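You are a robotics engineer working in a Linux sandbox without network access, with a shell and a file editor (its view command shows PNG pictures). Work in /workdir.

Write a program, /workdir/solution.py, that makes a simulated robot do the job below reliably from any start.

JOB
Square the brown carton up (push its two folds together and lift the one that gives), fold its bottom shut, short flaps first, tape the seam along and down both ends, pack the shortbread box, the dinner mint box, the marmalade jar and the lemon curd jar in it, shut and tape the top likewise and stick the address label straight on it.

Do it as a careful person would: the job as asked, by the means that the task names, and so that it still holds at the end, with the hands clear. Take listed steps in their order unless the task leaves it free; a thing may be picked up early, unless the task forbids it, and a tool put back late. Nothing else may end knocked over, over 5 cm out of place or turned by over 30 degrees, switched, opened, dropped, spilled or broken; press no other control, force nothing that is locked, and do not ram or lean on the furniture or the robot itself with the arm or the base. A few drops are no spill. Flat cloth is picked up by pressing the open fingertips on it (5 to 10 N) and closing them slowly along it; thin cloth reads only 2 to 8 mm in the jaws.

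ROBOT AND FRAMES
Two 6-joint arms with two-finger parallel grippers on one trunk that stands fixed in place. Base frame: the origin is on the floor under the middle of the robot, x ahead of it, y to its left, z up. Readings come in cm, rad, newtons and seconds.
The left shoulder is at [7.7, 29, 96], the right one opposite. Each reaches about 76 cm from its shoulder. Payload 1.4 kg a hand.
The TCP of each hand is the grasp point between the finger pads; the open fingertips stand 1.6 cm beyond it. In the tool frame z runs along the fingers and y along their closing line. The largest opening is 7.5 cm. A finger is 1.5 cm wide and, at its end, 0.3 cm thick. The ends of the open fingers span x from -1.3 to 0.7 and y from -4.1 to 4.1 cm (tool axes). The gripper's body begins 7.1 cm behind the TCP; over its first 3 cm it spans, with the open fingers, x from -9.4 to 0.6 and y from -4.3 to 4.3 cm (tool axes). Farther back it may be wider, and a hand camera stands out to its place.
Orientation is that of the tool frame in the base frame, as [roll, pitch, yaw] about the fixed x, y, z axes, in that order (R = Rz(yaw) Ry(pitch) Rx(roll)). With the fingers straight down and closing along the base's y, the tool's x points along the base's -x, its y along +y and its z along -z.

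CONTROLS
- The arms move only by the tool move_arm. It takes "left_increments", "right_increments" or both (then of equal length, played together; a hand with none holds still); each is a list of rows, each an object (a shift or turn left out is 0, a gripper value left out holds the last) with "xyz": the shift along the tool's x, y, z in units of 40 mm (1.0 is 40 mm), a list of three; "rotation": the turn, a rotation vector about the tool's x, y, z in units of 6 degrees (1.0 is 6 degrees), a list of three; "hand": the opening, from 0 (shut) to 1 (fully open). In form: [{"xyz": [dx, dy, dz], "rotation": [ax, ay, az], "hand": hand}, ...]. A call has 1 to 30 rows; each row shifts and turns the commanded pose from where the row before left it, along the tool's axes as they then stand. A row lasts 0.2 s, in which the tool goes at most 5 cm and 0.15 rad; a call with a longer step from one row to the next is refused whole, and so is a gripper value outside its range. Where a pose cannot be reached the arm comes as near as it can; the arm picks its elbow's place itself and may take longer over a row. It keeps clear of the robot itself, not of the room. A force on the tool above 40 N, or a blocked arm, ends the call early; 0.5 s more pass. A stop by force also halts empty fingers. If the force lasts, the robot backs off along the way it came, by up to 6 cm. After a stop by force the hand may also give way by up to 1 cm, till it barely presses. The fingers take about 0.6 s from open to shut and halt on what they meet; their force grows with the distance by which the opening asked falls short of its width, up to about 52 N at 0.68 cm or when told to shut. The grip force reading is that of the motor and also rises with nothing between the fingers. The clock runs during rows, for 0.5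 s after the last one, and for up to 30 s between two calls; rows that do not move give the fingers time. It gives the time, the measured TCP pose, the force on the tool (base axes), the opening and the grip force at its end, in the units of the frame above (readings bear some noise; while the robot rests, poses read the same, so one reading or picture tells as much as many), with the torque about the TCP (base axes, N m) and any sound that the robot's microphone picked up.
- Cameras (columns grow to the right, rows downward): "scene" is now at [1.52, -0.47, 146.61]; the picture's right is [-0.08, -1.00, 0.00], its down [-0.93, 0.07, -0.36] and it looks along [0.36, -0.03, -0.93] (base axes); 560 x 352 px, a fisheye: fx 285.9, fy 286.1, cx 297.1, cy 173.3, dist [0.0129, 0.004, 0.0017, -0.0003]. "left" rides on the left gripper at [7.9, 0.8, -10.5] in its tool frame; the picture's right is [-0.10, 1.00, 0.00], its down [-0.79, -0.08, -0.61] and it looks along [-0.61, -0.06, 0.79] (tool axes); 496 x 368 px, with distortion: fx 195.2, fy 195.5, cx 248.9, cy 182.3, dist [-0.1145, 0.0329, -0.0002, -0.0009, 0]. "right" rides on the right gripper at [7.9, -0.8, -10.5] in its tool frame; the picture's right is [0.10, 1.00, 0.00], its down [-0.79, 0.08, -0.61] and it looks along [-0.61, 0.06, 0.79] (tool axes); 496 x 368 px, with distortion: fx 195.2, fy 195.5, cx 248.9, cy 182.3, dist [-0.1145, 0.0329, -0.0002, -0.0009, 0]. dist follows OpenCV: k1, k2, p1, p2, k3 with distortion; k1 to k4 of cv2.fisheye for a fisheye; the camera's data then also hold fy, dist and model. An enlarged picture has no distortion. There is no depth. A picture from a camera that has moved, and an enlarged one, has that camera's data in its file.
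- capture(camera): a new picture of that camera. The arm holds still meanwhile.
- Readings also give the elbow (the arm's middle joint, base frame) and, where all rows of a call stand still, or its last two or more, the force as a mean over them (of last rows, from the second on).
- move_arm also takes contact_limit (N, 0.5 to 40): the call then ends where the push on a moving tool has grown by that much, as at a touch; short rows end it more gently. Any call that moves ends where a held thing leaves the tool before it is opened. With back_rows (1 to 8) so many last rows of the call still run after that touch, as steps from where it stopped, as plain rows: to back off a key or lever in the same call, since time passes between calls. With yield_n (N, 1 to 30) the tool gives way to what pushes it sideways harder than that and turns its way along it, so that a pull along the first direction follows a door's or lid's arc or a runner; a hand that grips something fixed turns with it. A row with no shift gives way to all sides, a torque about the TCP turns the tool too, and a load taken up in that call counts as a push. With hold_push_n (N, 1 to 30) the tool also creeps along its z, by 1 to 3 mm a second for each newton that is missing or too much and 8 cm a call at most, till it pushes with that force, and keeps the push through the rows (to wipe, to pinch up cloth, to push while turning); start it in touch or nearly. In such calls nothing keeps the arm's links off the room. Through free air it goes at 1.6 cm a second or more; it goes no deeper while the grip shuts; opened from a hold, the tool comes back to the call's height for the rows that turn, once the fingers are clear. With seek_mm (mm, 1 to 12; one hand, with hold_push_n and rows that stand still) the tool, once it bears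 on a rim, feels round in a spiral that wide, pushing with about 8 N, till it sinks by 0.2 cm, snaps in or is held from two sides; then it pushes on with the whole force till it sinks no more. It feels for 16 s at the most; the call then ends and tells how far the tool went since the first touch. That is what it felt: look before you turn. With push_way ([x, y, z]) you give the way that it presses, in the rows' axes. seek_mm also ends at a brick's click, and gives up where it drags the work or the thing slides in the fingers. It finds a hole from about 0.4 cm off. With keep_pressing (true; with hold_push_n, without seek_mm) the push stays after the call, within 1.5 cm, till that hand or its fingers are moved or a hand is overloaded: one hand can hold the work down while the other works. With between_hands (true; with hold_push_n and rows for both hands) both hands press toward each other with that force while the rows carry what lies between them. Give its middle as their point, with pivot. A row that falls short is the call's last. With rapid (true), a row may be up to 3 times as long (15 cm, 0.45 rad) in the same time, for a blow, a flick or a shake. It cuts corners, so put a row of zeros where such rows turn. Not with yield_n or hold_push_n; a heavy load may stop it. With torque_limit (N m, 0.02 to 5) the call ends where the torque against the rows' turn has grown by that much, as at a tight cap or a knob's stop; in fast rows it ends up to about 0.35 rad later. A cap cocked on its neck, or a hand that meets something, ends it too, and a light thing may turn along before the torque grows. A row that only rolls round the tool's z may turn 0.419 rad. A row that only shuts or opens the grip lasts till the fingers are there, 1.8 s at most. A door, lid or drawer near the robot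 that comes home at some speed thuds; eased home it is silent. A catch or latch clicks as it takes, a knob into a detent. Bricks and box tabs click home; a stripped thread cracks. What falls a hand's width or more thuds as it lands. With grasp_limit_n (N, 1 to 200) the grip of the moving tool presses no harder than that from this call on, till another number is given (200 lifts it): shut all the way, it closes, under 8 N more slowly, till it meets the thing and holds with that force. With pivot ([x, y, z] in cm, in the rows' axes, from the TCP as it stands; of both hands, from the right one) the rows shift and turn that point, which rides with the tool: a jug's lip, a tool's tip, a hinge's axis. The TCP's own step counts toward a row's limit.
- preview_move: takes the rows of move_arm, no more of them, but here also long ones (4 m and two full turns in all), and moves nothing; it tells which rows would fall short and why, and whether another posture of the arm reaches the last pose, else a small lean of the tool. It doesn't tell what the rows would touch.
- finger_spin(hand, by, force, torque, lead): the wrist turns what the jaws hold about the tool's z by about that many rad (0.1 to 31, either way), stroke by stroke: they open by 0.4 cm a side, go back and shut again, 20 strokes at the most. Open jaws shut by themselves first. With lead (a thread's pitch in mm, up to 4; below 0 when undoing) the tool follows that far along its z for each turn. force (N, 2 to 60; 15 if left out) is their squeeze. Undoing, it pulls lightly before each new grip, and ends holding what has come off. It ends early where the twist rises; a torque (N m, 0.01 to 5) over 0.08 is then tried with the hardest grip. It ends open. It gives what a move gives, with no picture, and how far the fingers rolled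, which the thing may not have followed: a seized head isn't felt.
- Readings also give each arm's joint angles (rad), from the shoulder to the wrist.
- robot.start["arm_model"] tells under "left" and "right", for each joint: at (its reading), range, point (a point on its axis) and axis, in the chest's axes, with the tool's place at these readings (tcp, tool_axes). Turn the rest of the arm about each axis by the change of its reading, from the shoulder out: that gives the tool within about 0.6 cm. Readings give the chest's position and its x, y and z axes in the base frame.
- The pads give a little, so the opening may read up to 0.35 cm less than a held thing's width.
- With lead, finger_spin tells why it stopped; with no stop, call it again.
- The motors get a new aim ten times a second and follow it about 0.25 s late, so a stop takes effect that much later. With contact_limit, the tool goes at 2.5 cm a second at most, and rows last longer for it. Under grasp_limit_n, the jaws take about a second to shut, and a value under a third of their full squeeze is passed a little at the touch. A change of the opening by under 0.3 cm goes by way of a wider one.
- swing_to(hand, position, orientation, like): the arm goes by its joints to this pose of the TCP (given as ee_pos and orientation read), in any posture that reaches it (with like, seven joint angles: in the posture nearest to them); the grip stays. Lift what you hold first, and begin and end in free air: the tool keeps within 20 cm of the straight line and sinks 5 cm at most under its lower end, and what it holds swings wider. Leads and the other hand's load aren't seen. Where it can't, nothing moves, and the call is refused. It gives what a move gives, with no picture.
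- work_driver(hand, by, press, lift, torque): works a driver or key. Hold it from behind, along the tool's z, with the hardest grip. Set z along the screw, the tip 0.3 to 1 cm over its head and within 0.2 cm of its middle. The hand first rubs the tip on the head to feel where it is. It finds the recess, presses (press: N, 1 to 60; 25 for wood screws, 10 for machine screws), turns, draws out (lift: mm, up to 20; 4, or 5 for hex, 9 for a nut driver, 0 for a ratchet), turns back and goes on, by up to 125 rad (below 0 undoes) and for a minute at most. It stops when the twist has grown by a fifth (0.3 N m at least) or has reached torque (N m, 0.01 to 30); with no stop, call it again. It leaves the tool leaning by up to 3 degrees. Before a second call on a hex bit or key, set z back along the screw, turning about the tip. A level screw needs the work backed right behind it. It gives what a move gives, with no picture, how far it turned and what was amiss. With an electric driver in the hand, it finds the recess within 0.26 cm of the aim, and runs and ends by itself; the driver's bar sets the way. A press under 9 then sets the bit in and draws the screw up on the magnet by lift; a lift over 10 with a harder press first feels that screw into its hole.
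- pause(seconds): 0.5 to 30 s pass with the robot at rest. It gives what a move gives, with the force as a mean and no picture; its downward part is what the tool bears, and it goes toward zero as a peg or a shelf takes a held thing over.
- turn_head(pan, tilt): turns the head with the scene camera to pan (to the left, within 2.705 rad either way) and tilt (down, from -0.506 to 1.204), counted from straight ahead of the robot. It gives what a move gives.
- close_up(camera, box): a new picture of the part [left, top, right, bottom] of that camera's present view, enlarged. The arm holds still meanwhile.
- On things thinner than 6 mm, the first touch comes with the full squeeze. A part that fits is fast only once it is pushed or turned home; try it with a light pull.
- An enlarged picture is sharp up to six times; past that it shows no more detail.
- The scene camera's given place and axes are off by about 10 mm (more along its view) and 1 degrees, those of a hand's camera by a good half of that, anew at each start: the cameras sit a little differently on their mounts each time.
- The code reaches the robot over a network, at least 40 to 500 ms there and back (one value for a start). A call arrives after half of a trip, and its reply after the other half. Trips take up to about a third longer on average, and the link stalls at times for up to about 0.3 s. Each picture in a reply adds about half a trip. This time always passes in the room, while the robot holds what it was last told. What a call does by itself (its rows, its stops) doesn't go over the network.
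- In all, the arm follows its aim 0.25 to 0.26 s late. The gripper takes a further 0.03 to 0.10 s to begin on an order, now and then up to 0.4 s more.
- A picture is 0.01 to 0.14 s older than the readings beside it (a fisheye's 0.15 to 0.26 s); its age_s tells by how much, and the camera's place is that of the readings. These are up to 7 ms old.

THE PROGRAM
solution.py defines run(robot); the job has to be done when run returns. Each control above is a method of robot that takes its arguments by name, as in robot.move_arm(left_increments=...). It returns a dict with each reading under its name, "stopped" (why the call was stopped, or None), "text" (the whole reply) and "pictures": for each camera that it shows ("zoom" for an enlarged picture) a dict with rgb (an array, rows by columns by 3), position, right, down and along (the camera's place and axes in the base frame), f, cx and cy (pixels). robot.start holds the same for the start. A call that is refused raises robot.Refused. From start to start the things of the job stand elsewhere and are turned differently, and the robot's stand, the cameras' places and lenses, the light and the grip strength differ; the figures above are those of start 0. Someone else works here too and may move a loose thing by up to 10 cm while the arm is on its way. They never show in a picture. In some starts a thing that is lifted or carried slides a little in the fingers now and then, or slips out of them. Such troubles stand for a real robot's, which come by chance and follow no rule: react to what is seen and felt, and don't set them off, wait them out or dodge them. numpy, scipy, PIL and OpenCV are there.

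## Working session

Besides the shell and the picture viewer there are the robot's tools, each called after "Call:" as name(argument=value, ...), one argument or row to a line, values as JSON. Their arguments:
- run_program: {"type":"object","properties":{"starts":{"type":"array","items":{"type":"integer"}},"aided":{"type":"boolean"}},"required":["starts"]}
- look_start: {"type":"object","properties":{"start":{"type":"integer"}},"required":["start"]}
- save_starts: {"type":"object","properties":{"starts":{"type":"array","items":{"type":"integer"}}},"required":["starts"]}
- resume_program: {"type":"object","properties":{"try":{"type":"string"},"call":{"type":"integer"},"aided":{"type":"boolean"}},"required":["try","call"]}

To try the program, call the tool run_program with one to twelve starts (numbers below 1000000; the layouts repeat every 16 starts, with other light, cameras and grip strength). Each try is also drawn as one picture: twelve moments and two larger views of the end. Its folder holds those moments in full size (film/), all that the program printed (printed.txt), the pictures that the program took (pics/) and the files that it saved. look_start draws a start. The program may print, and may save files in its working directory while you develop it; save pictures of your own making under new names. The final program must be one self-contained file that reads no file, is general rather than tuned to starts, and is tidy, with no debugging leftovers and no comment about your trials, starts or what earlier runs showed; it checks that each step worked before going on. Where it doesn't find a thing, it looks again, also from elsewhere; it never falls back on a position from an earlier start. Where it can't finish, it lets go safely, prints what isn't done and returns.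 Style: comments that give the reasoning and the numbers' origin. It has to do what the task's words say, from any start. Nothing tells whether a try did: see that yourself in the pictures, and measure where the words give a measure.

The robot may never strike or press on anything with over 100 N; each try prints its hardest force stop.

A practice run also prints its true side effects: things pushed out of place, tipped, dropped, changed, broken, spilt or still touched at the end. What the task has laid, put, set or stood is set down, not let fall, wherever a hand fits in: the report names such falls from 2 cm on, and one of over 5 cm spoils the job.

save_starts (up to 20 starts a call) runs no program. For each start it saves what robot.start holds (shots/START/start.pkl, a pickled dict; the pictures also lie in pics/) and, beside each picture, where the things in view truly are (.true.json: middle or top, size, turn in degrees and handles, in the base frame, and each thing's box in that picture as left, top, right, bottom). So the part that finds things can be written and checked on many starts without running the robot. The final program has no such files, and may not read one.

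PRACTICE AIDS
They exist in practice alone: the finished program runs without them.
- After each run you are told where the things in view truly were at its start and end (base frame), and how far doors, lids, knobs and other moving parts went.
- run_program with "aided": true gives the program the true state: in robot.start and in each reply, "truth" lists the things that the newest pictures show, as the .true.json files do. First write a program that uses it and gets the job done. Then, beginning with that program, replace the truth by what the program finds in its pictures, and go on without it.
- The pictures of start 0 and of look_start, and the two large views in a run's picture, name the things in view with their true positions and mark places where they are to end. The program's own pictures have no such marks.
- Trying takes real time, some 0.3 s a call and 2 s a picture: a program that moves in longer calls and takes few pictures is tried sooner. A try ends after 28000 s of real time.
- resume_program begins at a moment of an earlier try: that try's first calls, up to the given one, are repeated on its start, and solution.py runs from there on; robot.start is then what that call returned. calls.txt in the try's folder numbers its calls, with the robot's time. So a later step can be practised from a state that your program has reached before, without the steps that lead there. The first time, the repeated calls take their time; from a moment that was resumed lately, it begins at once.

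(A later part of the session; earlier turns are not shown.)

Call:
run_program(
  starts=[26,27,2,3,5,6,7,8,13,15],
  aided=true,
)

```text
start 26: the program ran to its end; ended at 63 s after 40 calls; force stops 1, the hardest at 40 N; side effects: gift label is still touched; picture: runs/079_start26/film.png
truly, at the start (base frame, cm): brown carton middle [42.5, -12.5, 74.2], turned -98.0 degrees; shortbread box middle [28.6, 17.6, 75.8], turned 97.0 degrees; brown carton inside top [38.1, -11.9, 82.8], turned -98.0 degrees; dinner mint box middle [41.9, 9.6, 75.5], turned 129.0 degrees; marmalade jar middle [54.5, 21.1, 77.0], turned -25.0 degrees; lemon curd jar middle [53.0, 10.5, 77.0], turned -72.0 degrees; address label middle [64.0, -31.8, 81.5], turned -90.0 degrees; brown carton front bottom flap middle [33.2, -11.2, 74.2], turned to 0.0 degrees (shut 90.0, open 0.0); brown carton left bottom flap middle [34.0, -7.8, 74.9], turned to 0.0 degrees (shut 90.0, open 0.0); brown carton back bottom flap middle [30.9, -28.0, 75.2], turned to 0.0 degrees (shut 90.0, open 0.0); brown carton left wall middle [43.0, -9.0, 74.9], turned to 2.0 degrees (shut 90.0, open 0.0); microwave timer dial middle [53.0, 36.7, 100.7], turned to 0.0 degrees (shut 0.0, open 300.0); brown carton back wall middle [40.2, -29.3, 75.2], turned to 178.0 degrees (shut 90.0, open 0.0); microwave power dial middle [53.0, 36.7, 110.4], turned to 180.0 degrees (shut 0.0, open 180.0); brown carton left top flap middle [51.9, -10.2, 74.9], turned to 0.0 degrees (shut 90.0, open 0.0); brown carton front top flap middle [51.8, -13.7, 74.2], turned to 0.0 degrees (shut 90.0, open 0.0)
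truly, at the end (base frame, cm): brown carton middle [42.5, -12.5, 74.2], turned -98.0 degrees; shortbread box middle [28.6, 17.6, 75.8], turned 97.0 degrees; brown carton inside top [38.1, -11.9, 82.8], turned -98.0 degrees; dinner mint box middle [41.9, 9.6, 75.5], turned 129.0 degrees; marmalade jar middle [54.5, 21.1, 77.0], turned -25.0 degrees; lemon curd jar middle [53.0, 10.5, 77.0], turned -72.0 degrees; address label middle [58.5, -31.8, 90.5], turned -92.0 degrees; brown carton back top flap middle [49.5, -30.6, 75.2], turned to 0.0 degrees (shut 90.0, open 0.0); label feeder middle [66.6, -31.8, 77.7], turned -89.0 degrees; microwave timer dial middle [53.0, 36.7, 100.7], turned to 0.0 degrees (shut 0.0, open 300.0); brown carton back wall middle [40.2, -29.3, 75.2], turned to 178.0 degrees (shut 90.0, open 0.0); microwave power dial middle [53.0, 36.7, 110.4], turned to 180.0 degrees (shut 0.0, open 180.0); brown carton front top flap middle [51.8, -13.7, 74.2], turned to 0.0 degrees (shut 90.0, open 0.0); red tape gun middle [51.5, -54.1, 76.9], turned 1.0 degrees; brown carton left top flap middle [51.9, -10.2, 74.9], turned to 0.0 degrees (shut 90.0, open 0.0); brown carton back bottom flap middle [30.9, -28.0, 75.2], turned to 0.0 degrees (shut 90.0, open 0.0)
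truly, parts that move: brown carton front bottom flap turns from 90 (shut) to 0 (open) degrees: 0 at the start, 0 to 0 on the way, 0 at the end; brown carton left bottom flap turns from 90 (shut) to 0 (open) degrees: 0 at the start, 0 to 0 on the way, 0 at the end; brown carton back bottom flap turns from 90 (shut) to 0 (open) degrees: 0 at the start, 0 to 0 on the way, 0 at the end; brown carton left wall turns from 90 (shut) to 0 (open) degrees: 2 at the start, 2 to 2 on the way, 2 at the end; microwave timer dial turns from 0 (shut) to 300 (open) degrees: 0 at the start, 0 to 0 on the way, 0 at the end; brown carton back wall turns from 90 (shut) to 0 (open) degrees: 178 at the start, 178 to 178 on the way, 178 at the end; microwave power dial turns from 0 (shut) to 180 (open) degrees: 180 at the start, 180 to 180 on the way, 180 at the end; brown carton left top flap turns from 90 (shut) to 0 (open) degrees: 0 at the start, 0 to 0 on the way, 0 at the end

start 27: the program ran to its end; ended at 31 s after 20 calls; force stops 0; side effects: gift label is still touched; picture: runs/079_start27/film.png
truly, at the start (base frame, cm): brown carton middle [34.1, -9.7, 74.2], turned -94.0 degrees; shortbread box middle [25.5, 15.2, 75.8], turned 85.0 degrees; brown carton inside top [29.6, -9.4, 82.8], turned -94.0 degrees; dinner mint box middle [55.0, -18.7, 75.5], turned -160.0 degrees; marmalade jar middle [50.3, 8.7, 77.0], turned -68.0 degrees; lemon curd jar middle [38.4, 19.2, 77.0], turned 102.0 degrees; address label middle [61.2, -34.6, 81.5], turned -88.0 degrees; brown carton left bottom flap middle [25.4, -5.6, 74.9], turned to 0.0 degrees (shut 90.0, open 0.0); brown carton left wall middle [34.3, -6.2, 74.9], turned to 2.0 degrees (shut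 90.0, open 0.0); brown carton front bottom flap middle [24.7, -9.1, 74.2], turned to 0.0 degrees (shut 90.0, open 0.0); brown carton back wall middle [33.0, -26.6, 75.2], turned to 178.0 degrees (shut 90.0, open 0.0); brown carton back bottom flap middle [23.6, -26.0, 75.2], turned to 0.0 degrees (shut 90.0, open 0.0); brown carton back top flap middle [42.3, -27.3, 75.2], turned to 0.0 degrees (shut 90.0, open 0.0); brown carton left top flap middle [43.3, -6.8, 74.9], turned to 0.0 degrees (shut 90.0, open 0.0); brown carton front top flap middle [43.5, -10.3, 74.2], turned to 0.0 degrees (shut 90.0, open 0.0); microwave timer dial middle [48.0, 36.6, 100.7], turned to 0.0 degrees (shut 0.0, open 300.0)
truly, at the end (base frame, cm): brown carton middle [34.1, -9.7, 74.2], turned -94.0 degrees; shortbread box middle [25.5, 15.2, 75.8], turned 85.0 degrees; brown carton inside top [29.6, -9.4, 82.8], turned -94.0 degrees; dinner mint box middle [55.0, -18.7, 75.5], turned -160.0 degrees; marmalade jar middle [50.3, 8.7, 77.0], turned -68.0 degrees; lemon curd jar middle [38.4, 19.2, 77.0], turned 102.0 degrees; address label middle [55.2, -34.7, 90.6], turned -88.0 degrees; microwave timer dial middle [48.0, 36.6, 100.7], turned to 0.0 degrees (shut 0.0, open 300.0); label feeder middle [63.8, -34.5, 77.7], turned -88.0 degrees; microwave power dial middle [48.0, 36.6, 110.4], turned to 180.0 degrees (shut 0.0, open 180.0); brown carton back top flap middle [42.3, -27.3, 75.2], turned to 0.0 degrees (shut 90.0, open 0.0); red tape gun middle [44.1, -53.9, 76.9], turned -1.0 degrees; microwave door middle [50.8, 59.6, 105.1], turned to 0.0 degrees (shut 0.0, open 100.0); brown carton back wall middle [33.0, -26.6, 75.2], turned to 178.0 degrees (shut 90.0, open 0.0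); brown carton front top flap middle [43.5, -10.3, 74.2], turned to 0.0 degrees (shut 90.0, open 0.0); brown carton left top flap middle [43.3, -6.8, 74.9], turned to 0.0 degrees (shut 90.0, open 0.0)
truly, parts that move: brown carton left bottom flap turns from 90 (shut) to 0 (open) degrees: 0 at the start, 0 to 0 on the way, 0 at the end; brown carton left wall turns from 90 (shut) to 0 (open) degrees: 2 at the start, 2 to 2 on the way, 2 at the end; brown carton front bottom flap turns from 90 (shut) to 0 (open) degrees: 0 at the start, 0 to 0 on the way, 0 at the end; brown carton back wall turns from 90 (shut) to 0 (open) degrees: 178 at the start, 178 to 178 on the way, 178 at the end; brown carton back bottom flap turns from 90 (shut) to 0 (open) degrees: 0 at the start, 0 to 0 on the way, 0 at the end; brown carton back top flap turns from 90 (shut) to 0 (open) degrees: 0 at the start, 0 to 0 on the way, 0 at the end; brown carton left top flap turns from 90 (shut) to 0 (open) degrees: 0 at the start, 0 to 0 on the way, 0 at the end; brown carton front top flap turns from 90 (shut) to 0 (open) degrees: 0 at the start, 0 to 0 on the way, 0 at the end

start 2: the program ran to its end; ended at 40 s after 32 calls; force stops 0; side effects: gift label is still touched; picture: runs/079_start2/film.png
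truly, at the start (base frame, cm): brown carton middle [33.3, -10.4, 74.2], turned -95.0 degrees; shortbread box middle [48.2, 17.4, 75.8], turned -81.0 degrees; brown carton inside top [28.9, -10.0, 82.8], turned -95.0 degrees; dinner mint box middle [51.0, 4.6, 75.5], turned 162.0 degrees; marmalade jar middle [31.3, 9.2, 77.0], turned -65.0 degrees; lemon curd jar middle [39.3, 24.4, 77.0], turned 80.0 degrees; address label middle [59.4, -34.4, 81.5], turned -74.0 degrees; microwave timer dial middle [48.0, 36.6, 100.7], turned to 0.0 degrees (shut 0.0, open 300.0); brown carton back wall middle [31.8, -27.3, 75.2], turned to 178.0 degrees (shut 90.0, open 0.0); brown carton back top flap middle [41.1, -28.2, 75.2], turned to 0.0 degrees (shut 90.0, open 0.0); brown carton left wall middle [33.6, -6.9, 74.9], turned to 2.0 degrees (shut 90.0, open 0.0); brown carton front top flap middle [42.6, -11.3, 74.2], turned to 0.0 degrees (shut 90.0, open 0.0); microwave power dial middle [48.0, 36.6, 110.4], turned to 180.0 degrees (shut 0.0, open 180.0); brown carton back bottom flap middle [22.4, -26.5, 75.2], turned to 0.0 degrees (shut 90.0, open 0.0); brown carton left top flap middle [42.6, -7.7, 74.9], turned to 0.0 degrees (shut 90.0, open 0.0); brown carton front bottom flap middle [24.0, -9.6, 74.2], turned to 0.0 degrees (shut 90.0, open 0.0)
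truly, at the end (base frame, cm): brown carton middle [33.3, -10.4, 74.2], turned -95.0 degrees; shortbread box middle [48.2, 17.4, 75.8], turned -81.0 degrees; brown carton inside top [28.9, -10.0, 82.8], turned -95.0 degrees; dinner mint box middle [51.0, 4.6, 75.5], turned 162.0 degrees; marmalade jar middle [31.3, 9.2, 77.0], turned -65.0 degrees; lemon curd jar middle [39.3, 24.4, 77.0], turned 80.0 degrees; address label middle [54.6, -35.5, 91.1], turned -73.0 degrees; microwave timer dial middle [48.0, 36.6, 100.7], turned to 0.0 degrees (shut 0.0, open 300.0); microwave power dial middle [48.0, 36.6, 110.4], turned to 180.0 degrees (shut 0.0, open 180.0); label feeder middle [61.9, -33.7, 77.7], turned -74.0 degrees; brown carton back top flap middle [41.1, -28.2, 75.2], turned to 0.0 degrees (shut 90.0, open 0.0); red tape gun middle [42.6, -51.8, 76.9], turned 11.0 degrees; microwave door middle [50.8, 59.6, 105.1], turned to 0.0 degrees (shut 0.0, open 100.0); brown carton back wall middle [31.8, -27.3, 75.2], turned to 178.0 degrees (shut 90.0, open 0.0); brown carton front top flap middle [42.6, -11.3, 74.2], turned to 0.0 degrees (shut 90.0, open 0.0); brown carton back bottom flap middle [22.4, -26.5, 75.2], turned to 0.0 degrees (shut 90.0, open 0.0)
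truly, parts that move: microwave timer dial turns from 0 (shut) to 300 (open) degrees: 0 at the start, 0 to 0 on the way, 0 at the end; brown carton back wall turns from 90 (shut) to 0 (open) degrees: 178 at the start, 178 to 178 on the way, 178 at the end; brown carton back top flap turns from 90 (shut) to 0 (open) degrees: 0 at the start, 0 to 0 on the way, 0 at the end; brown carton left wall turns from 90 (shut) to 0 (open) degrees: 2 at the start, 2 to 2 on the way, 2 at the end; brown carton front top flap turns from 90 (shut) to 0 (open) degrees: 0 at the start, 0 to 0 on the way, 0 at the end; microwave power dial turns from 0 (shut) to 180 (open) degrees: 180 at the start, 180 to 180 on the way, 180 at the end; brown carton back bottom flap turns from 90 (shut) to 0 (open) degrees: 0 at the start, 0 to 0 on the way, 0 at the end; brown carton left top flap turns from 90 (shut) to 0 (open) degrees: 0 at the start, 0 to 0 on the way, 0 at the end

start 3: the program ran to its end; ended at 55 s after 40 calls; force stops 0; side effects: gift label is still touched; picture: runs/079_start3/film.png
truly, at the start (base frame, cm): shortbread box middle [39.6, 16.0, 75.8], turned 178.0 degrees; brown carton inside top [39.2, -6.7, 82.8], turned -98.0 degrees; dinner mint box middle [63.6, 9.5, 75.5], turned 110.0 degrees; marmalade jar middle [58.4, 21.0, 77.0], turned 179.0 degrees; lemon curd jar middle [40.1, 25.6, 77.0], turned 11.0 degrees; address label middle [67.1, -29.1, 81.5], turned -84.0 degrees; brown carton front bottom flap middle [34.4, -6.0, 74.2], turned to 0.0 degrees (shut 90.0, open 0.0); brown carton left bottom flap middle [35.3, -2.6, 74.9], turned to 0.0 degrees (shut 90.0, open 0.0); brown carton back bottom flap middle [31.9, -22.8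, 75.2], turned to 0.0 degrees (shut 90.0, open 0.0); brown carton left wall middle [44.2, -3.9, 74.9], turned to 2.0 degrees (shut 90.0, open 0.0); brown carton back wall middle [41.1, -24.2, 75.2], turned to 178.0 degrees (shut 90.0, open 0.0); brown carton front top flap middle [52.9, -8.8, 74.2], turned to 0.0 degrees (shut 90.0, open 0.0); brown carton left top flap middle [53.1, -5.2, 74.9], turned to 0.0 degrees (shut 90.0, open 0.0); brown carton back top flap middle [50.4, -25.6, 75.2], turned to 0.0 degrees (shut 90.0, open 0.0); microwave timer dial middle [53.0, 41.7, 100.7], turned to 0.0 degrees (shut 0.0, open 300.0); microwave power dial middle [53.0, 41.7, 110.4], turned to 180.0 degrees (shut 0.0, open 180.0)
truly, at the end (base frame, cm): shortbread box middle [39.6, 16.0, 75.8], turned 178.0 degrees; brown carton inside top [39.2, -6.7, 82.8], turned -98.0 degrees; dinner mint box middle [63.6, 9.5, 75.5], turned 110.0 degrees; marmalade jar middle [58.4, 21.0, 77.0], turned 179.0 degrees; lemon curd jar middle [40.1, 25.6, 77.0], turned 11.0 degrees; address label middle [61.7, -29.4, 91.0], turned -85.0 degrees; brown carton back top flap middle [50.4, -25.6, 75.2], turned to 0.0 degrees (shut 90.0, open 0.0); label feeder middle [69.6, -28.8, 77.7], turned -84.0 degrees; microwave timer dial middle [53.0, 41.7, 100.7], turned to 0.0 degrees (shut 0.0, open 300.0); red tape gun middle [53.4, -45.7, 76.9], turned 5.0 degrees; microwave power dial middle [53.0, 41.7, 110.4], turned to 180.0 degrees (shut 0.0, open 180.0); brown carton back wall middle [41.1, -24.2, 75.2], turned to 178.0 degrees (shut 90.0, open 0.0); brown carton front top flap middle [52.9, -8.8, 74.2], turned to 0.0 degrees (shut 90.0, open 0.0); brown carton left top flap middle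 [53.1, -5.2, 74.9], turned to 0.0 degrees (shut 90.0, open 0.0); brown carton back bottom flap middle [31.9, -22.8, 75.2], turned to 0.0 degrees (shut 90.0, open 0.0); microwave door middle [55.8, 64.6, 105.1], turned to 0.0 degrees (shut 0.0, open 100.0)
truly, parts that move: brown carton front bottom flap turns from 90 (shut) to 0 (open) degrees: 0 at the start, 0 to 0 on the way, 0 at the end; brown carton left bottom flap turns from 90 (shut) to 0 (open) degrees: 0 at the start, 0 to 0 on the way, 0 at the end; brown carton back bottom flap turns from 90 (shut) to 0 (open) degrees: 0 at the start, 0 to 0 on the way, 0 at the end; brown carton left wall turns from 90 (shut) to 0 (open) degrees: 2 at the start, 2 to 2 on the way, 2 at the end; brown carton back wall turns from 90 (shut) to 0 (open) degrees: 178 at the start, 178 to 178 on the way, 178 at the end; brown carton front top flap turns from 90 (shut) to 0 (open) degrees: 0 at the start, 0 to 0 on the way, 0 at the end; brown carton left top flap turns from 90 (shut) to 0 (open) degrees: 0 at the start, 0 to 0 on the way, 0 at the end; brown carton back top flap turns from 90 (shut) to 0 (open) degrees: 0 at the start, 0 to 0 on the way, 0 at the end

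start 5: the program ran to its end; ended at 53 s after 42 calls; force stops 0; side effects: gift label is still touched; picture: runs/079_start5/film.png
truly, at the start (base frame, cm): brown carton middle [40.7, -13.1, 74.2], turned -108.0 degrees; shortbread box middle [57.0, 5.1, 75.8], turned -64.0 degrees; brown carton inside top [36.5, -11.7, 82.8], turned -108.0 degrees; dinner mint box middle [59.6, -24.6, 75.5], turned 108.0 degrees; marmalade jar middle [31.9, 11.4, 77.0], turned 9.0 degrees; lemon curd jar middle [45.8, 7.7, 77.0], turned -3.0 degrees; address label middle [58.1, -38.3, 81.5], turned -103.0 degrees; microwave timer dial middle [48.0, 31.6, 100.7], turned to 0.0 degrees (shut 0.0, open 300.0); microwave power dial middle [48.0, 31.6, 110.4], turned to 180.0 degrees (shut 0.0, open 180.0); microwave door middle [50.8, 54.6, 105.1], turned to 0.0 degrees (shut 0.0, open 100.0); brown carton right bottom flap middle [25.8, -29.7, 74.5], turned to -0.0 degrees (shut 90.0, open 0.0); brown carton right wall middle [34.3, -32.6, 74.5], turned to 2.0 degrees (shut 90.0, open 0.0); brown carton back bottom flap middle [26.5, -26.3, 75.2], turned to 0.0 degrees (shut 90.0, open 0.0); red tape gun middle [44.4, -57.5, 76.9], turned -8.0 degrees; brown carton back wall middle [35.4, -29.2, 75.2], turned to 178.0 degrees (shut 90.0, open 0.0); top sink unit drawer middle [54.6, 54.5, 78.8], slid to 0.0 (shut 0.0, open 47.5)
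truly, at the end (base frame, cm): brown carton middle [40.7, -13.1, 74.2], turned -108.0 degrees; shortbread box middle [57.0, 5.1, 75.8], turned -64.0 degrees; brown carton inside top [36.5, -11.7, 82.8], turned -108.0 degrees; dinner mint box middle [59.6, -24.6, 75.5], turned 108.0 degrees; marmalade jar middle [31.9, 11.4, 77.0], turned 9.0 degrees; lemon curd jar middle [45.8, 7.7, 77.0], turned -3.0 degrees; address label middle [52.2, -36.7, 90.4], turned -104.0 degrees; microwave timer dial middle [48.0, 31.6, 100.7], turned to 0.0 degrees (shut 0.0, open 300.0); brown carton back top flap middle [44.3, -32.1, 75.2], turned to 0.0 degrees (shut 90.0, open 0.0); microwave power dial middle [48.0, 31.6, 110.4], turned to 180.0 degrees (shut 0.0, open 180.0); label feeder middle [60.7, -38.8, 77.7], turned -103.0 degrees; microwave door middle [50.8, 54.6, 105.1], turned to 0.0 degrees (shut 0.0, open 100.0); brown carton back wall middle [35.4, -29.2, 75.2], turned to 178.0 degrees (shut 90.0, open 0.0); red tape gun middle [44.4, -57.5, 76.9], turned -8.0 degrees; brown carton front top flap middle [49.7, -16.0, 74.2], turned to 0.0 degrees (shut 90.0, open 0.0); brown carton back bottom flap middle [26.5, -26.3, 75.2], turned to 0.0 degrees (shut 90.0, open 0.0)
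truly, parts that move: microwave timer dial turns from 0 (shut) to 300 (open) degrees: 0 at the start, 0 to 0 on the way, 0 at the end; microwave power dial turns from 0 (shut) to 180 (open) degrees: 180 at the start, 180 to 180 on the way, 180 at the end; microwave door turns from 0 (shut) to 100 (open) degrees: 0 at the start, 0 to 0 on the way, 0 at the end; brown carton right bottom flap turns from 90 (shut) to 0 (open) degrees: -0 at the start, -0 to -0 on the way, -0 at the end; brown carton right wall turns from 90 (shut) to 0 (open) degrees: 2 at the start, 2 to 2 on the way, 2 at the end; brown carton back bottom flap turns from 90 (shut) to 0 (open) degrees: 0 at the start, 0 to 0 on the way, 0 at the end; brown carton back wall turns from 90 (shut) to 0 (open) degrees: 178 at the start, 178 to 178 on the way, 178 at the end; top sink unit drawer slides from 0 (shut) to 475 (open) mm: 0 at the start, 0 to 0 on the way, 0 at the end

start 6: the program ran to its end; ended at 68 s after 50 calls; force stops 0; side effects: gift label is still touched; picture: runs/079_start6/film.png
truly, at the start (base frame, cm): brown carton middle [42.5, 0.0, 74.2], turned -90.0 degrees; shortbread box middle [60.8, 22.1, 75.8], turned -116.0 degrees; brown carton inside top [38.0, 0.0, 82.8], turned -90.0 degrees; dinner mint box middle [62.2, 9.3, 75.5], turned -116.0 degrees; marmalade jar middle [32.8, 25.0, 77.0], turned 98.0 degrees; lemon curd jar middle [50.6, 20.5, 77.0], turned 170.0 degrees; address label middle [63.5, -23.5, 81.5], turned -90.0 degrees; brown carton back bottom flap middle [33.1, -17.0, 75.2], turned to 0.0 degrees (shut 90.0, open 0.0); brown carton front bottom flap middle [33.1, 0.0, 74.2], turned to 0.0 degrees (shut 90.0, open 0.0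); brown carton back wall middle [42.5, -17.0, 75.2], turned to 178.0 degrees (shut 90.0, open 0.0); brown carton left bottom flap middle [33.5, 3.5, 74.9], turned to 0.0 degrees (shut 90.0, open 0.0); brown carton left wall middle [42.5, 3.5, 74.9], turned to 2.0 degrees (shut 90.0, open 0.0); microwave timer dial middle [53.0, 46.6, 100.7], turned to 0.0 degrees (shut 0.0, open 300.0); brown carton back top flap middle [51.9, -17.0, 75.2], turned to 0.0 degrees (shut 90.0, open 0.0); microwave power dial middle [53.0, 46.6, 110.4], turned to 180.0 degrees (shut 0.0, open 180.0); brown carton front top flap middle [51.9, 0.0, 74.2], turned to 0.0 degrees (shut 90.0, open 0.0)
truly, at the end (base frame, cm): brown carton middle [42.5, 0.0, 74.2], turned -90.0 degrees; shortbread box middle [60.8, 22.1, 75.8], turned -116.0 degrees; brown carton inside top [38.0, 0.0, 82.8], turned -90.0 degrees; dinner mint box middle [62.2, 9.3, 75.5], turned -116.0 degrees; marmalade jar middle [32.8, 25.0, 77.0], turned 98.0 degrees; lemon curd jar middle [50.6, 20.5, 77.0], turned 170.0 degrees; address label middle [58.2, -23.3, 90.6], turned -88.0 degrees; brown carton back top flap middle [51.9, -17.0, 75.2], turned to 0.0 degrees (shut 90.0, open 0.0); label feeder middle [66.1, -23.5, 77.7], turned -90.0 degrees; microwave timer dial middle [53.0, 46.6, 100.7], turned to 0.0 degrees (shut 0.0, open 300.0); brown carton back wall middle [42.5, -17.0, 75.2], turned to 178.0 degrees (shut 90.0, open 0.0); microwave power dial middle [53.0, 46.6, 110.4], turned to 180.0 degrees (shut 0.0, open 180.0); red tape gun middle [46.4, -41.6, 76.9], turned 10.0 degrees; brown carton back bottom flap middle [33.1, -17.0, 75.2], turned to 0.0 degrees (shut 90.0, open 0.0); brown carton front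 top flap middle [51.9, 0.0, 74.2], turned to 0.0 degrees (shut 90.0, open 0.0); brown carton left top flap middle [51.5, 3.5, 74.9], turned to 0.0 degrees (shut 90.0, open 0.0)
truly, parts that move: brown carton back bottom flap turns from 90 (shut) to 0 (open) degrees: 0 at the start, 0 to 0 on the way, 0 at the end; brown carton front bottom flap turns from 90 (shut) to 0 (open) degrees: 0 at the start, 0 to 0 on the way, 0 at the end; brown carton back wall turns from 90 (shut) to 0 (open) degrees: 178 at the start, 178 to 178 on the way, 178 at the end; brown carton left bottom flap turns from 90 (shut) to 0 (open) degrees: 0 at the start, 0 to 0 on the way, 0 at the end; brown carton left wall turns from 90 (shut) to 0 (open) degrees: 2 at the start, 2 to 2 on the way, 2 at the end; microwave timer dial turns from 0 (shut) to 300 (open) degrees: 0 at the start, 0 to 0 on the way, 0 at the end; brown carton back top flap turns from 90 (shut) to 0 (open) degrees: 0 at the start, 0 to 0 on the way, 0 at the end; microwave power dial turns from 0 (shut) to 180 (open) degrees: 180 at the start, 180 to 180 on the way, 180 at the end

start 7: the program ran to its end; ended at 36 s after 32 calls; force stops 0; side effects: gift label is still touched; picture: runs/079_start7/film.png
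truly, at the start (base frame, cm): brown carton middle [41.8, -10.0, 74.2], turned -106.0 degrees; shortbread box middle [55.0, 19.0, 75.8], turned 16.0 degrees; brown carton inside top [37.5, -8.7, 82.8], turned -106.0 degrees; dinner mint box middle [57.5, 5.3, 75.5], turned -15.0 degrees; marmalade jar middle [30.9, 12.4, 77.0], turned 31.0 degrees; lemon curd jar middle [28.1, 23.0, 77.0], turned 54.0 degrees; address label middle [61.4, -34.0, 81.5], turned -65.0 degrees; brown carton back bottom flap middle [28.0, -23.7, 75.2], turned to 0.0 degrees (shut 90.0, open 0.0); brown carton left bottom flap middle [34.1, -4.1, 74.9], turned to 0.0 degrees (shut 90.0, open 0.0); brown carton front bottom flap middle [32.7, -7.4, 74.2], turned to 0.0 degrees (shut 90.0, open 0.0); brown carton back wall middle [37.0, -26.3, 75.2], turned to 178.0 degrees (shut 90.0, open 0.0); brown carton left wall middle [42.7, -6.6, 74.9], turned to 2.0 degrees (shut 90.0, open 0.0); microwave timer dial middle [48.0, 36.6, 100.7], turned to 0.0 degrees (shut 0.0, open 300.0); microwave power dial middle [48.0, 36.6, 110.4], turned to 180.0 degrees (shut 0.0, open 180.0); brown carton back top flap middle [46.0, -28.9, 75.2], turned to 0.0 degrees (shut 90.0, open 0.0); brown carton front top flap middle [50.8, -12.6, 74.2], turned to 0.0 degrees (shut 90.0, open 0.0)
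truly, at the end (base frame, cm): brown carton middle [41.8, -10.0, 74.2], turned -106.0 degrees; shortbread box middle [55.0, 19.0, 75.8], turned 16.0 degrees; brown carton inside top [37.5, -8.7, 82.8], turned -106.0 degrees; dinner mint box middle [57.5, 5.3, 75.5], turned -15.0 degrees; marmalade jar middle [30.9, 12.4, 77.0], turned 31.0 degrees; lemon curd jar middle [28.1, 23.0, 77.0], turned 54.0 degrees; address label middle [56.5, -35.7, 91.5], turned -65.0 degrees; microwave timer dial middle [48.0, 36.6, 100.7], turned to 0.0 degrees (shut 0.0, open 300.0); microwave power dial middle [48.0, 36.6, 110.4], turned to 180.0 degrees (shut 0.0, open 180.0); label feeder middle [63.8, -32.9, 77.7], turned -65.0 degrees; brown carton back top flap middle [46.0, -28.9, 75.2], turned to 0.0 degrees (shut 90.0, open 0.0); red tape gun middle [49.2, -53.6, 76.9], turned 1.0 degrees; microwave door middle [50.8, 59.6, 105.1], turned to 0.0 degrees (shut 0.0, open 100.0); brown carton back wall middle [37.0, -26.3, 75.2], turned to 178.0 degrees (shut 90.0, open 0.0); brown carton front top flap middle [50.8, -12.6, 74.2], turned to 0.0 degrees (shut 90.0, open 0.0); brown carton back bottom flap middle [28.0, -23.7, 75.2], turned to 0.0 degrees (shut 90.0, open 0.0)
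truly, parts that move: brown carton back bottom flap turns from 90 (shut) to 0 (open) degrees: 0 at the start, 0 to 0 on the way, 0 at the end; brown carton left bottom flap turns from 90 (shut) to 0 (open) degrees: 0 at the start, 0 to 0 on the way, 0 at the end; brown carton front bottom flap turns from 90 (shut) to 0 (open) degrees: 0 at the start, 0 to 0 on the way, 0 at the end; brown carton back wall turns from 90 (shut) to 0 (open) degrees: 178 at the start, 178 to 178 on the way, 178 at the end; brown carton left wall turns from 90 (shut) to 0 (open) degrees: 2 at the start, 2 to 2 on the way, 2 at the end; microwave timer dial turns from 0 (shut) to 300 (open) degrees: 0 at the start, 0 to 0 on the way, 0 at the end; microwave power dial turns from 0 (shut) to 180 (open) degrees: 180 at the start, 180 to 180 on the way, 180 at the end; brown carton back top flap turns from 90 (shut) to 0 (open) degrees: 0 at the start, 0 to 0 on the way, 0 at the end

start 8: the program ran to its end; ended at 69 s after 50 calls; force stops 0; side effects: gift label is still touched; picture: runs/079_start8/film.png
truly, at the start (base frame, cm): brown carton middle [35.3, -14.3, 74.2], turned -98.0 degrees; shortbread box middle [44.1, 5.9, 75.8], turned -19.0 degrees; brown carton inside top [30.9, -13.6, 82.8], turned -98.0 degrees; dinner mint box middle [61.3, 3.0, 75.5], turned 109.0 degrees; marmalade jar middle [27.5, 12.2, 77.0], turned -143.0 degrees; lemon curd jar middle [38.2, 23.3, 77.0], turned -166.0 degrees; address label middle [56.0, -30.7, 81.5], turned -93.0 degrees; microwave timer dial middle [48.0, 36.7, 100.7], turned to 0.0 degrees (shut 0.0, open 300.0); microwave power dial middle [48.0, 36.7, 110.4], turned to 180.0 degrees (shut 0.0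, open 180.0); brown carton left bottom flap middle [26.9, -9.5, 74.9], turned to 0.0 degrees (shut 90.0, open 0.0); brown carton front bottom flap middle [26.0, -12.9, 74.2], turned to 0.0 degrees (shut 90.0, open 0.0); brown carton left wall middle [35.8, -10.8, 74.9], turned to 2.0 degrees (shut 90.0, open 0.0); microwave door middle [50.8, 59.6, 105.1], turned to 0.0 degrees (shut 0.0, open 100.0); brown carton back bottom flap middle [23.6, -29.7, 75.2], turned to 0.0 degrees (shut 90.0, open 0.0); brown carton back wall middle [32.8, -31.1, 75.2], turned to 178.0 degrees (shut 90.0, open 0.0); brown carton left top flap middle [44.7, -12.1, 74.9], turned to 0.0 degrees (shut 90.0, open 0.0)
truly, at the end (base frame, cm): brown carton middle [35.3, -14.3, 74.2], turned -98.0 degrees; shortbread box middle [44.1, 5.9, 75.8], turned -19.0 degrees; brown carton inside top [30.9, -13.6, 82.8], turned -98.0 degrees; dinner mint box middle [61.3, 3.0, 75.5], turned 109.0 degrees; marmalade jar middle [27.5, 12.2, 77.0], turned -143.0 degrees; lemon curd jar middle [38.2, 23.3, 77.0], turned -166.0 degrees; address label middle [50.6, -29.8, 90.6], turned -91.0 degrees; microwave timer dial middle [48.0, 36.7, 100.7], turned to 0.0 degrees (shut 0.0, open 300.0); microwave power dial middle [48.0, 36.7, 110.4], turned to 180.0 degrees (shut 0.0, open 180.0); brown carton back top flap middle [42.1, -32.4, 75.2], turned to 0.0 degrees (shut 90.0, open 0.0); label feeder middle [58.6, -30.8, 77.7], turned -93.0 degrees; brown carton back wall middle [32.8, -31.1, 75.2], turned to 178.0 degrees (shut 90.0, open 0.0); brown carton front top flap middle [44.6, -15.6, 74.2], turned to 0.0 degrees (shut 90.0, open 0.0); brown carton left top flap middle [44.7, -12.1, 74.9],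 turned to 0.0 degrees (shut 90.0, open 0.0); microwave door middle [50.8, 59.6, 105.1], turned to 0.0 degrees (shut 0.0, open 100.0); brown carton left wall middle [35.8, -10.8, 74.9], turned to 2.0 degrees (shut 90.0, open 0.0)
truly, parts that move: microwave timer dial turns from 0 (shut) to 300 (open) degrees: 0 at the start, 0 to 0 on the way, 0 at the end; microwave power dial turns from 0 (shut) to 180 (open) degrees: 180 at the start, 180 to 180 on the way, 180 at the end; brown carton left bottom flap turns from 90 (shut) to 0 (open) degrees: 0 at the start, 0 to 0 on the way, 0 at the end; brown carton front bottom flap turns from 90 (shut) to 0 (open) degrees: 0 at the start, 0 to 0 on the way, 0 at the end; brown carton left wall turns from 90 (shut) to 0 (open) degrees: 2 at the start, 2 to 2 on the way, 2 at the end; microwave door turns from 0 (shut) to 100 (open) degrees: 0 at the start, 0 to 0 on the way, 0 at the end; brown carton back bottom flap turns from 90 (shut) to 0 (open) degrees: 0 at the start, 0 to 0 on the way, 0 at the end; brown carton back wall turns from 90 (shut) to 0 (open) degrees: 178 at the start, 178 to 178 on the way, 178 at the end

start 13: the program ran to its end; ended at 58 s after 40 calls; force stops 0; side effects: gift label is still touched; picture: runs/079_start13/film.png
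truly, at the start (base frame, cm): brown carton middle [42.5, -5.0, 74.2], turned -90.0 degrees; shortbread box middle [48.6, 15.2, 75.8], turned 42.0 degrees; brown carton inside top [38.0, -5.0, 82.8], turned -90.0 degrees; dinner mint box middle [65.8, -5.0, 75.5], turned -11.0 degrees; marmalade jar middle [62.7, 18.8, 77.0], turned 77.0 degrees; lemon curd jar middle [41.0, 27.8, 77.0], turned -74.0 degrees; address label middle [63.5, -28.5, 81.5], turned -90.0 degrees; brown carton front bottom flap middle [33.1, -5.0, 74.2], turned to 0.0 degrees (shut 90.0, open 0.0); brown carton back bottom flap middle [33.1, -22.0, 75.2], turned to 0.0 degrees (shut 90.0, open 0.0); brown carton left bottom flap middle [33.5, -1.5, 74.9], turned to 0.0 degrees (shut 90.0, open 0.0); brown carton back wall middle [42.5, -22.0, 75.2], turned to 178.0 degrees (shut 90.0, open 0.0); brown carton left wall middle [42.5, -1.5, 74.9], turned to 2.0 degrees (shut 90.0, open 0.0); microwave timer dial middle [53.0, 41.7, 100.7], turned to 0.0 degrees (shut 0.0, open 300.0); microwave power dial middle [53.0, 41.7, 110.4], turned to 180.0 degrees (shut 0.0, open 180.0); brown carton front top flap middle [51.9, -5.0, 74.2], turned to 0.0 degrees (shut 90.0, open 0.0); brown carton back top flap middle [51.9, -22.0, 75.2], turned to 0.0 degrees (shut 90.0, open 0.0)
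truly, at the end (base frame, cm): brown carton middle [42.5, -5.0, 74.2], turned -90.0 degrees; shortbread box middle [48.6, 15.2, 75.8], turned 42.0 degrees; brown carton inside top [38.0, -5.0, 82.8], turned -90.0 degrees; dinner mint box middle [65.8, -5.0, 75.5], turned -11.0 degrees; marmalade jar middle [62.7, 18.8, 77.0], turned 77.0 degrees; lemon curd jar middle [41.0, 27.8, 77.0], turned -74.0 degrees; address label middle [58.1, -28.1, 90.7], turned -91.0 degrees; brown carton back top flap middle [51.9, -22.0, 75.2], turned to 0.0 degrees (shut 90.0, open 0.0); label feeder middle [66.1, -28.5, 77.7], turned -90.0 degrees; microwave timer dial middle [53.0, 41.7, 100.7], turned to 0.0 degrees (shut 0.0, open 300.0); brown carton back wall middle [42.5, -22.0, 75.2], turned to 178.0 degrees (shut 90.0, open 0.0); microwave power dial middle [53.0, 41.7, 110.4], turned to 180.0 degrees (shut 0.0, open 180.0); red tape gun middle [46.4, -46.6, 76.9], turned 10.0 degrees; brown carton back bottom flap middle [33.1, -22.0, 75.2], turned to 0.0 degrees (shut 90.0, open 0.0); brown carton front top flap middle [51.9, -5.0, 74.2], turned to 0.0 degrees (shut 90.0, open 0.0); brown carton left top flap middle [51.5, -1.5, 74.9], turned to 0.0 degrees (shut 90.0, open 0.0)
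truly, parts that move: brown carton front bottom flap turns from 90 (shut) to 0 (open) degrees: 0 at the start, 0 to 0 on the way, 0 at the end; brown carton back bottom flap turns from 90 (shut) to 0 (open) degrees: 0 at the start, 0 to 0 on the way, 0 at the end; brown carton left bottom flap turns from 90 (shut) to 0 (open) degrees: 0 at the start, 0 to 0 on the way, 0 at the end; brown carton back wall turns from 90 (shut) to 0 (open) degrees: 178 at the start, 178 to 178 on the way, 178 at the end; brown carton left wall turns from 90 (shut) to 0 (open) degrees: 2 at the start, 2 to 2 on the way, 2 at the end; microwave timer dial turns from 0 (shut) to 300 (open) degrees: 0 at the start, 0 to 0 on the way, 0 at the end; microwave power dial turns from 0 (shut) to 180 (open) degrees: 180 at the start, 180 to 180 on the way, 180 at the end; brown carton front top flap turns from 90 (shut) to 0 (open) degrees: 0 at the start, 0 to 0 on the way, 0 at the end

start 15: the program ran to its end; ended at 19 s after 20 calls; force stops 0; side effects: gift label is still touched; picture: runs/079_start15/film.png
truly, at the start (base frame, cm): shortbread box middle [30.9, 7.8, 75.8], turned 163.0 degrees; brown carton inside top [38.7, -12.4, 82.8], turned -98.0 degrees; dinner mint box middle [61.8, 6.4, 75.5], turned -114.0 degrees; marmalade jar middle [57.8, 18.1, 77.0], turned -30.0 degrees; lemon curd jar middle [30.5, 21.3, 77.0], turned 126.0 degrees; address label middle [64.2, -31.6, 81.5], turned -92.0 degrees; brown carton back bottom flap middle [31.4, -28.5, 75.2], turned to 0.0 degrees (shut 90.0, open 0.0); brown carton front bottom flap middle [33.8, -11.7, 74.2], turned to 0.0 degrees (shut 90.0, open 0.0); brown carton left bottom flap middle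 [34.7, -8.3, 74.9], turned to 0.0 degrees (shut 90.0, open 0.0); brown carton back wall middle [40.7, -29.8, 75.2], turned to 178.0 degrees (shut 90.0, open 0.0); brown carton left wall middle [43.6, -9.5, 74.9], turned to 2.0 degrees (shut 90.0, open 0.0); brown carton back top flap middle [50.0, -31.2, 75.2], turned to 0.0 degrees (shut 90.0, open 0.0); brown carton front top flap middle [52.4, -14.3, 74.2], turned to 0.0 degrees (shut 90.0, open 0.0); brown carton left top flap middle [52.5, -10.8, 74.9], turned to 0.0 degrees (shut 90.0, open 0.0); microwave timer dial middle [48.0, 36.6, 100.7], turned to 0.0 degrees (shut 0.0, open 300.0); microwave power dial middle [48.0, 36.6, 110.4], turned to 180.0 degrees (shut 0.0, open 180.0)
truly, at the end (base frame, cm): shortbread box middle [30.9, 7.8, 75.8], turned 163.0 degrees; brown carton inside top [38.7, -12.4, 82.8], turned -98.0 degrees; dinner mint box middle [61.8, 6.4, 75.5], turned -114.0 degrees; marmalade jar middle [57.8, 18.1, 77.0], turned -30.0 degrees; lemon curd jar middle [30.5, 21.3, 77.0], turned 126.0 degrees; address label middle [58.5, -30.9, 90.6], turned -92.0 degrees; microwave timer dial middle [48.0, 36.6, 100.7], turned to 0.0 degrees (shut 0.0, open 300.0); brown carton back top flap middle [50.0, -31.2, 75.2], turned to 0.0 degrees (shut 90.0, open 0.0); microwave power dial middle [48.0, 36.6, 110.4], turned to 180.0 degrees (shut 0.0, open 180.0); label feeder middle [66.8, -31.7, 77.7], turned -92.0 degrees; brown carton back wall middle [40.7, -29.8, 75.2], turned to 178.0 degrees (shut 90.0, open 0.0); brown carton front top flap middle [52.4, -14.3, 74.2], turned to 0.0 degrees (shut 90.0, open 0.0); microwave door middle [50.8, 59.6, 105.1], turned to 0.0 degrees (shut 0.0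, open 100.0); brown carton left top flap middle [52.5, -10.8, 74.9], turned to 0.0 degrees (shut 90.0, open 0.0); brown carton back bottom flap middle [31.4, -28.5, 75.2], turned to 0.0 degrees (shut 90.0, open 0.0); red tape gun middle [42.2, -54.6, 76.9], turned 2.0 degrees
truly, parts that move: brown carton back bottom flap turns from 90 (shut) to 0 (open) degrees: 0 at the start, 0 to 0 on the way, 0 at the end; brown carton front bottom flap turns from 90 (shut) to 0 (open) degrees: 0 at the start, 0 to 0 on the way, 0 at the end; brown carton left bottom flap turns from 90 (shut) to 0 (open) degrees: 0 at the start, 0 to 0 on the way, 0 at the end; brown carton back wall turns from 90 (shut) to 0 (open) degrees: 178 at the start, 178 to 178 on the way, 178 at the end; brown carton left wall turns from 90 (shut) to 0 (open) degrees: 2 at the start, 2 to 2 on the way, 2 at the end; brown carton back top flap turns from 90 (shut) to 0 (open) degrees: 0 at the start, 0 to 0 on the way, 0 at the end; brown carton front top flap turns from 90 (shut) to 0 (open) degrees: 0 at the start, 0 to 0 on the way, 0 at the end; brown carton left top flap turns from 90 (shut) to 0 (open) degrees: 0 at the start, 0 to 0 on the way, 0 at the end
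```

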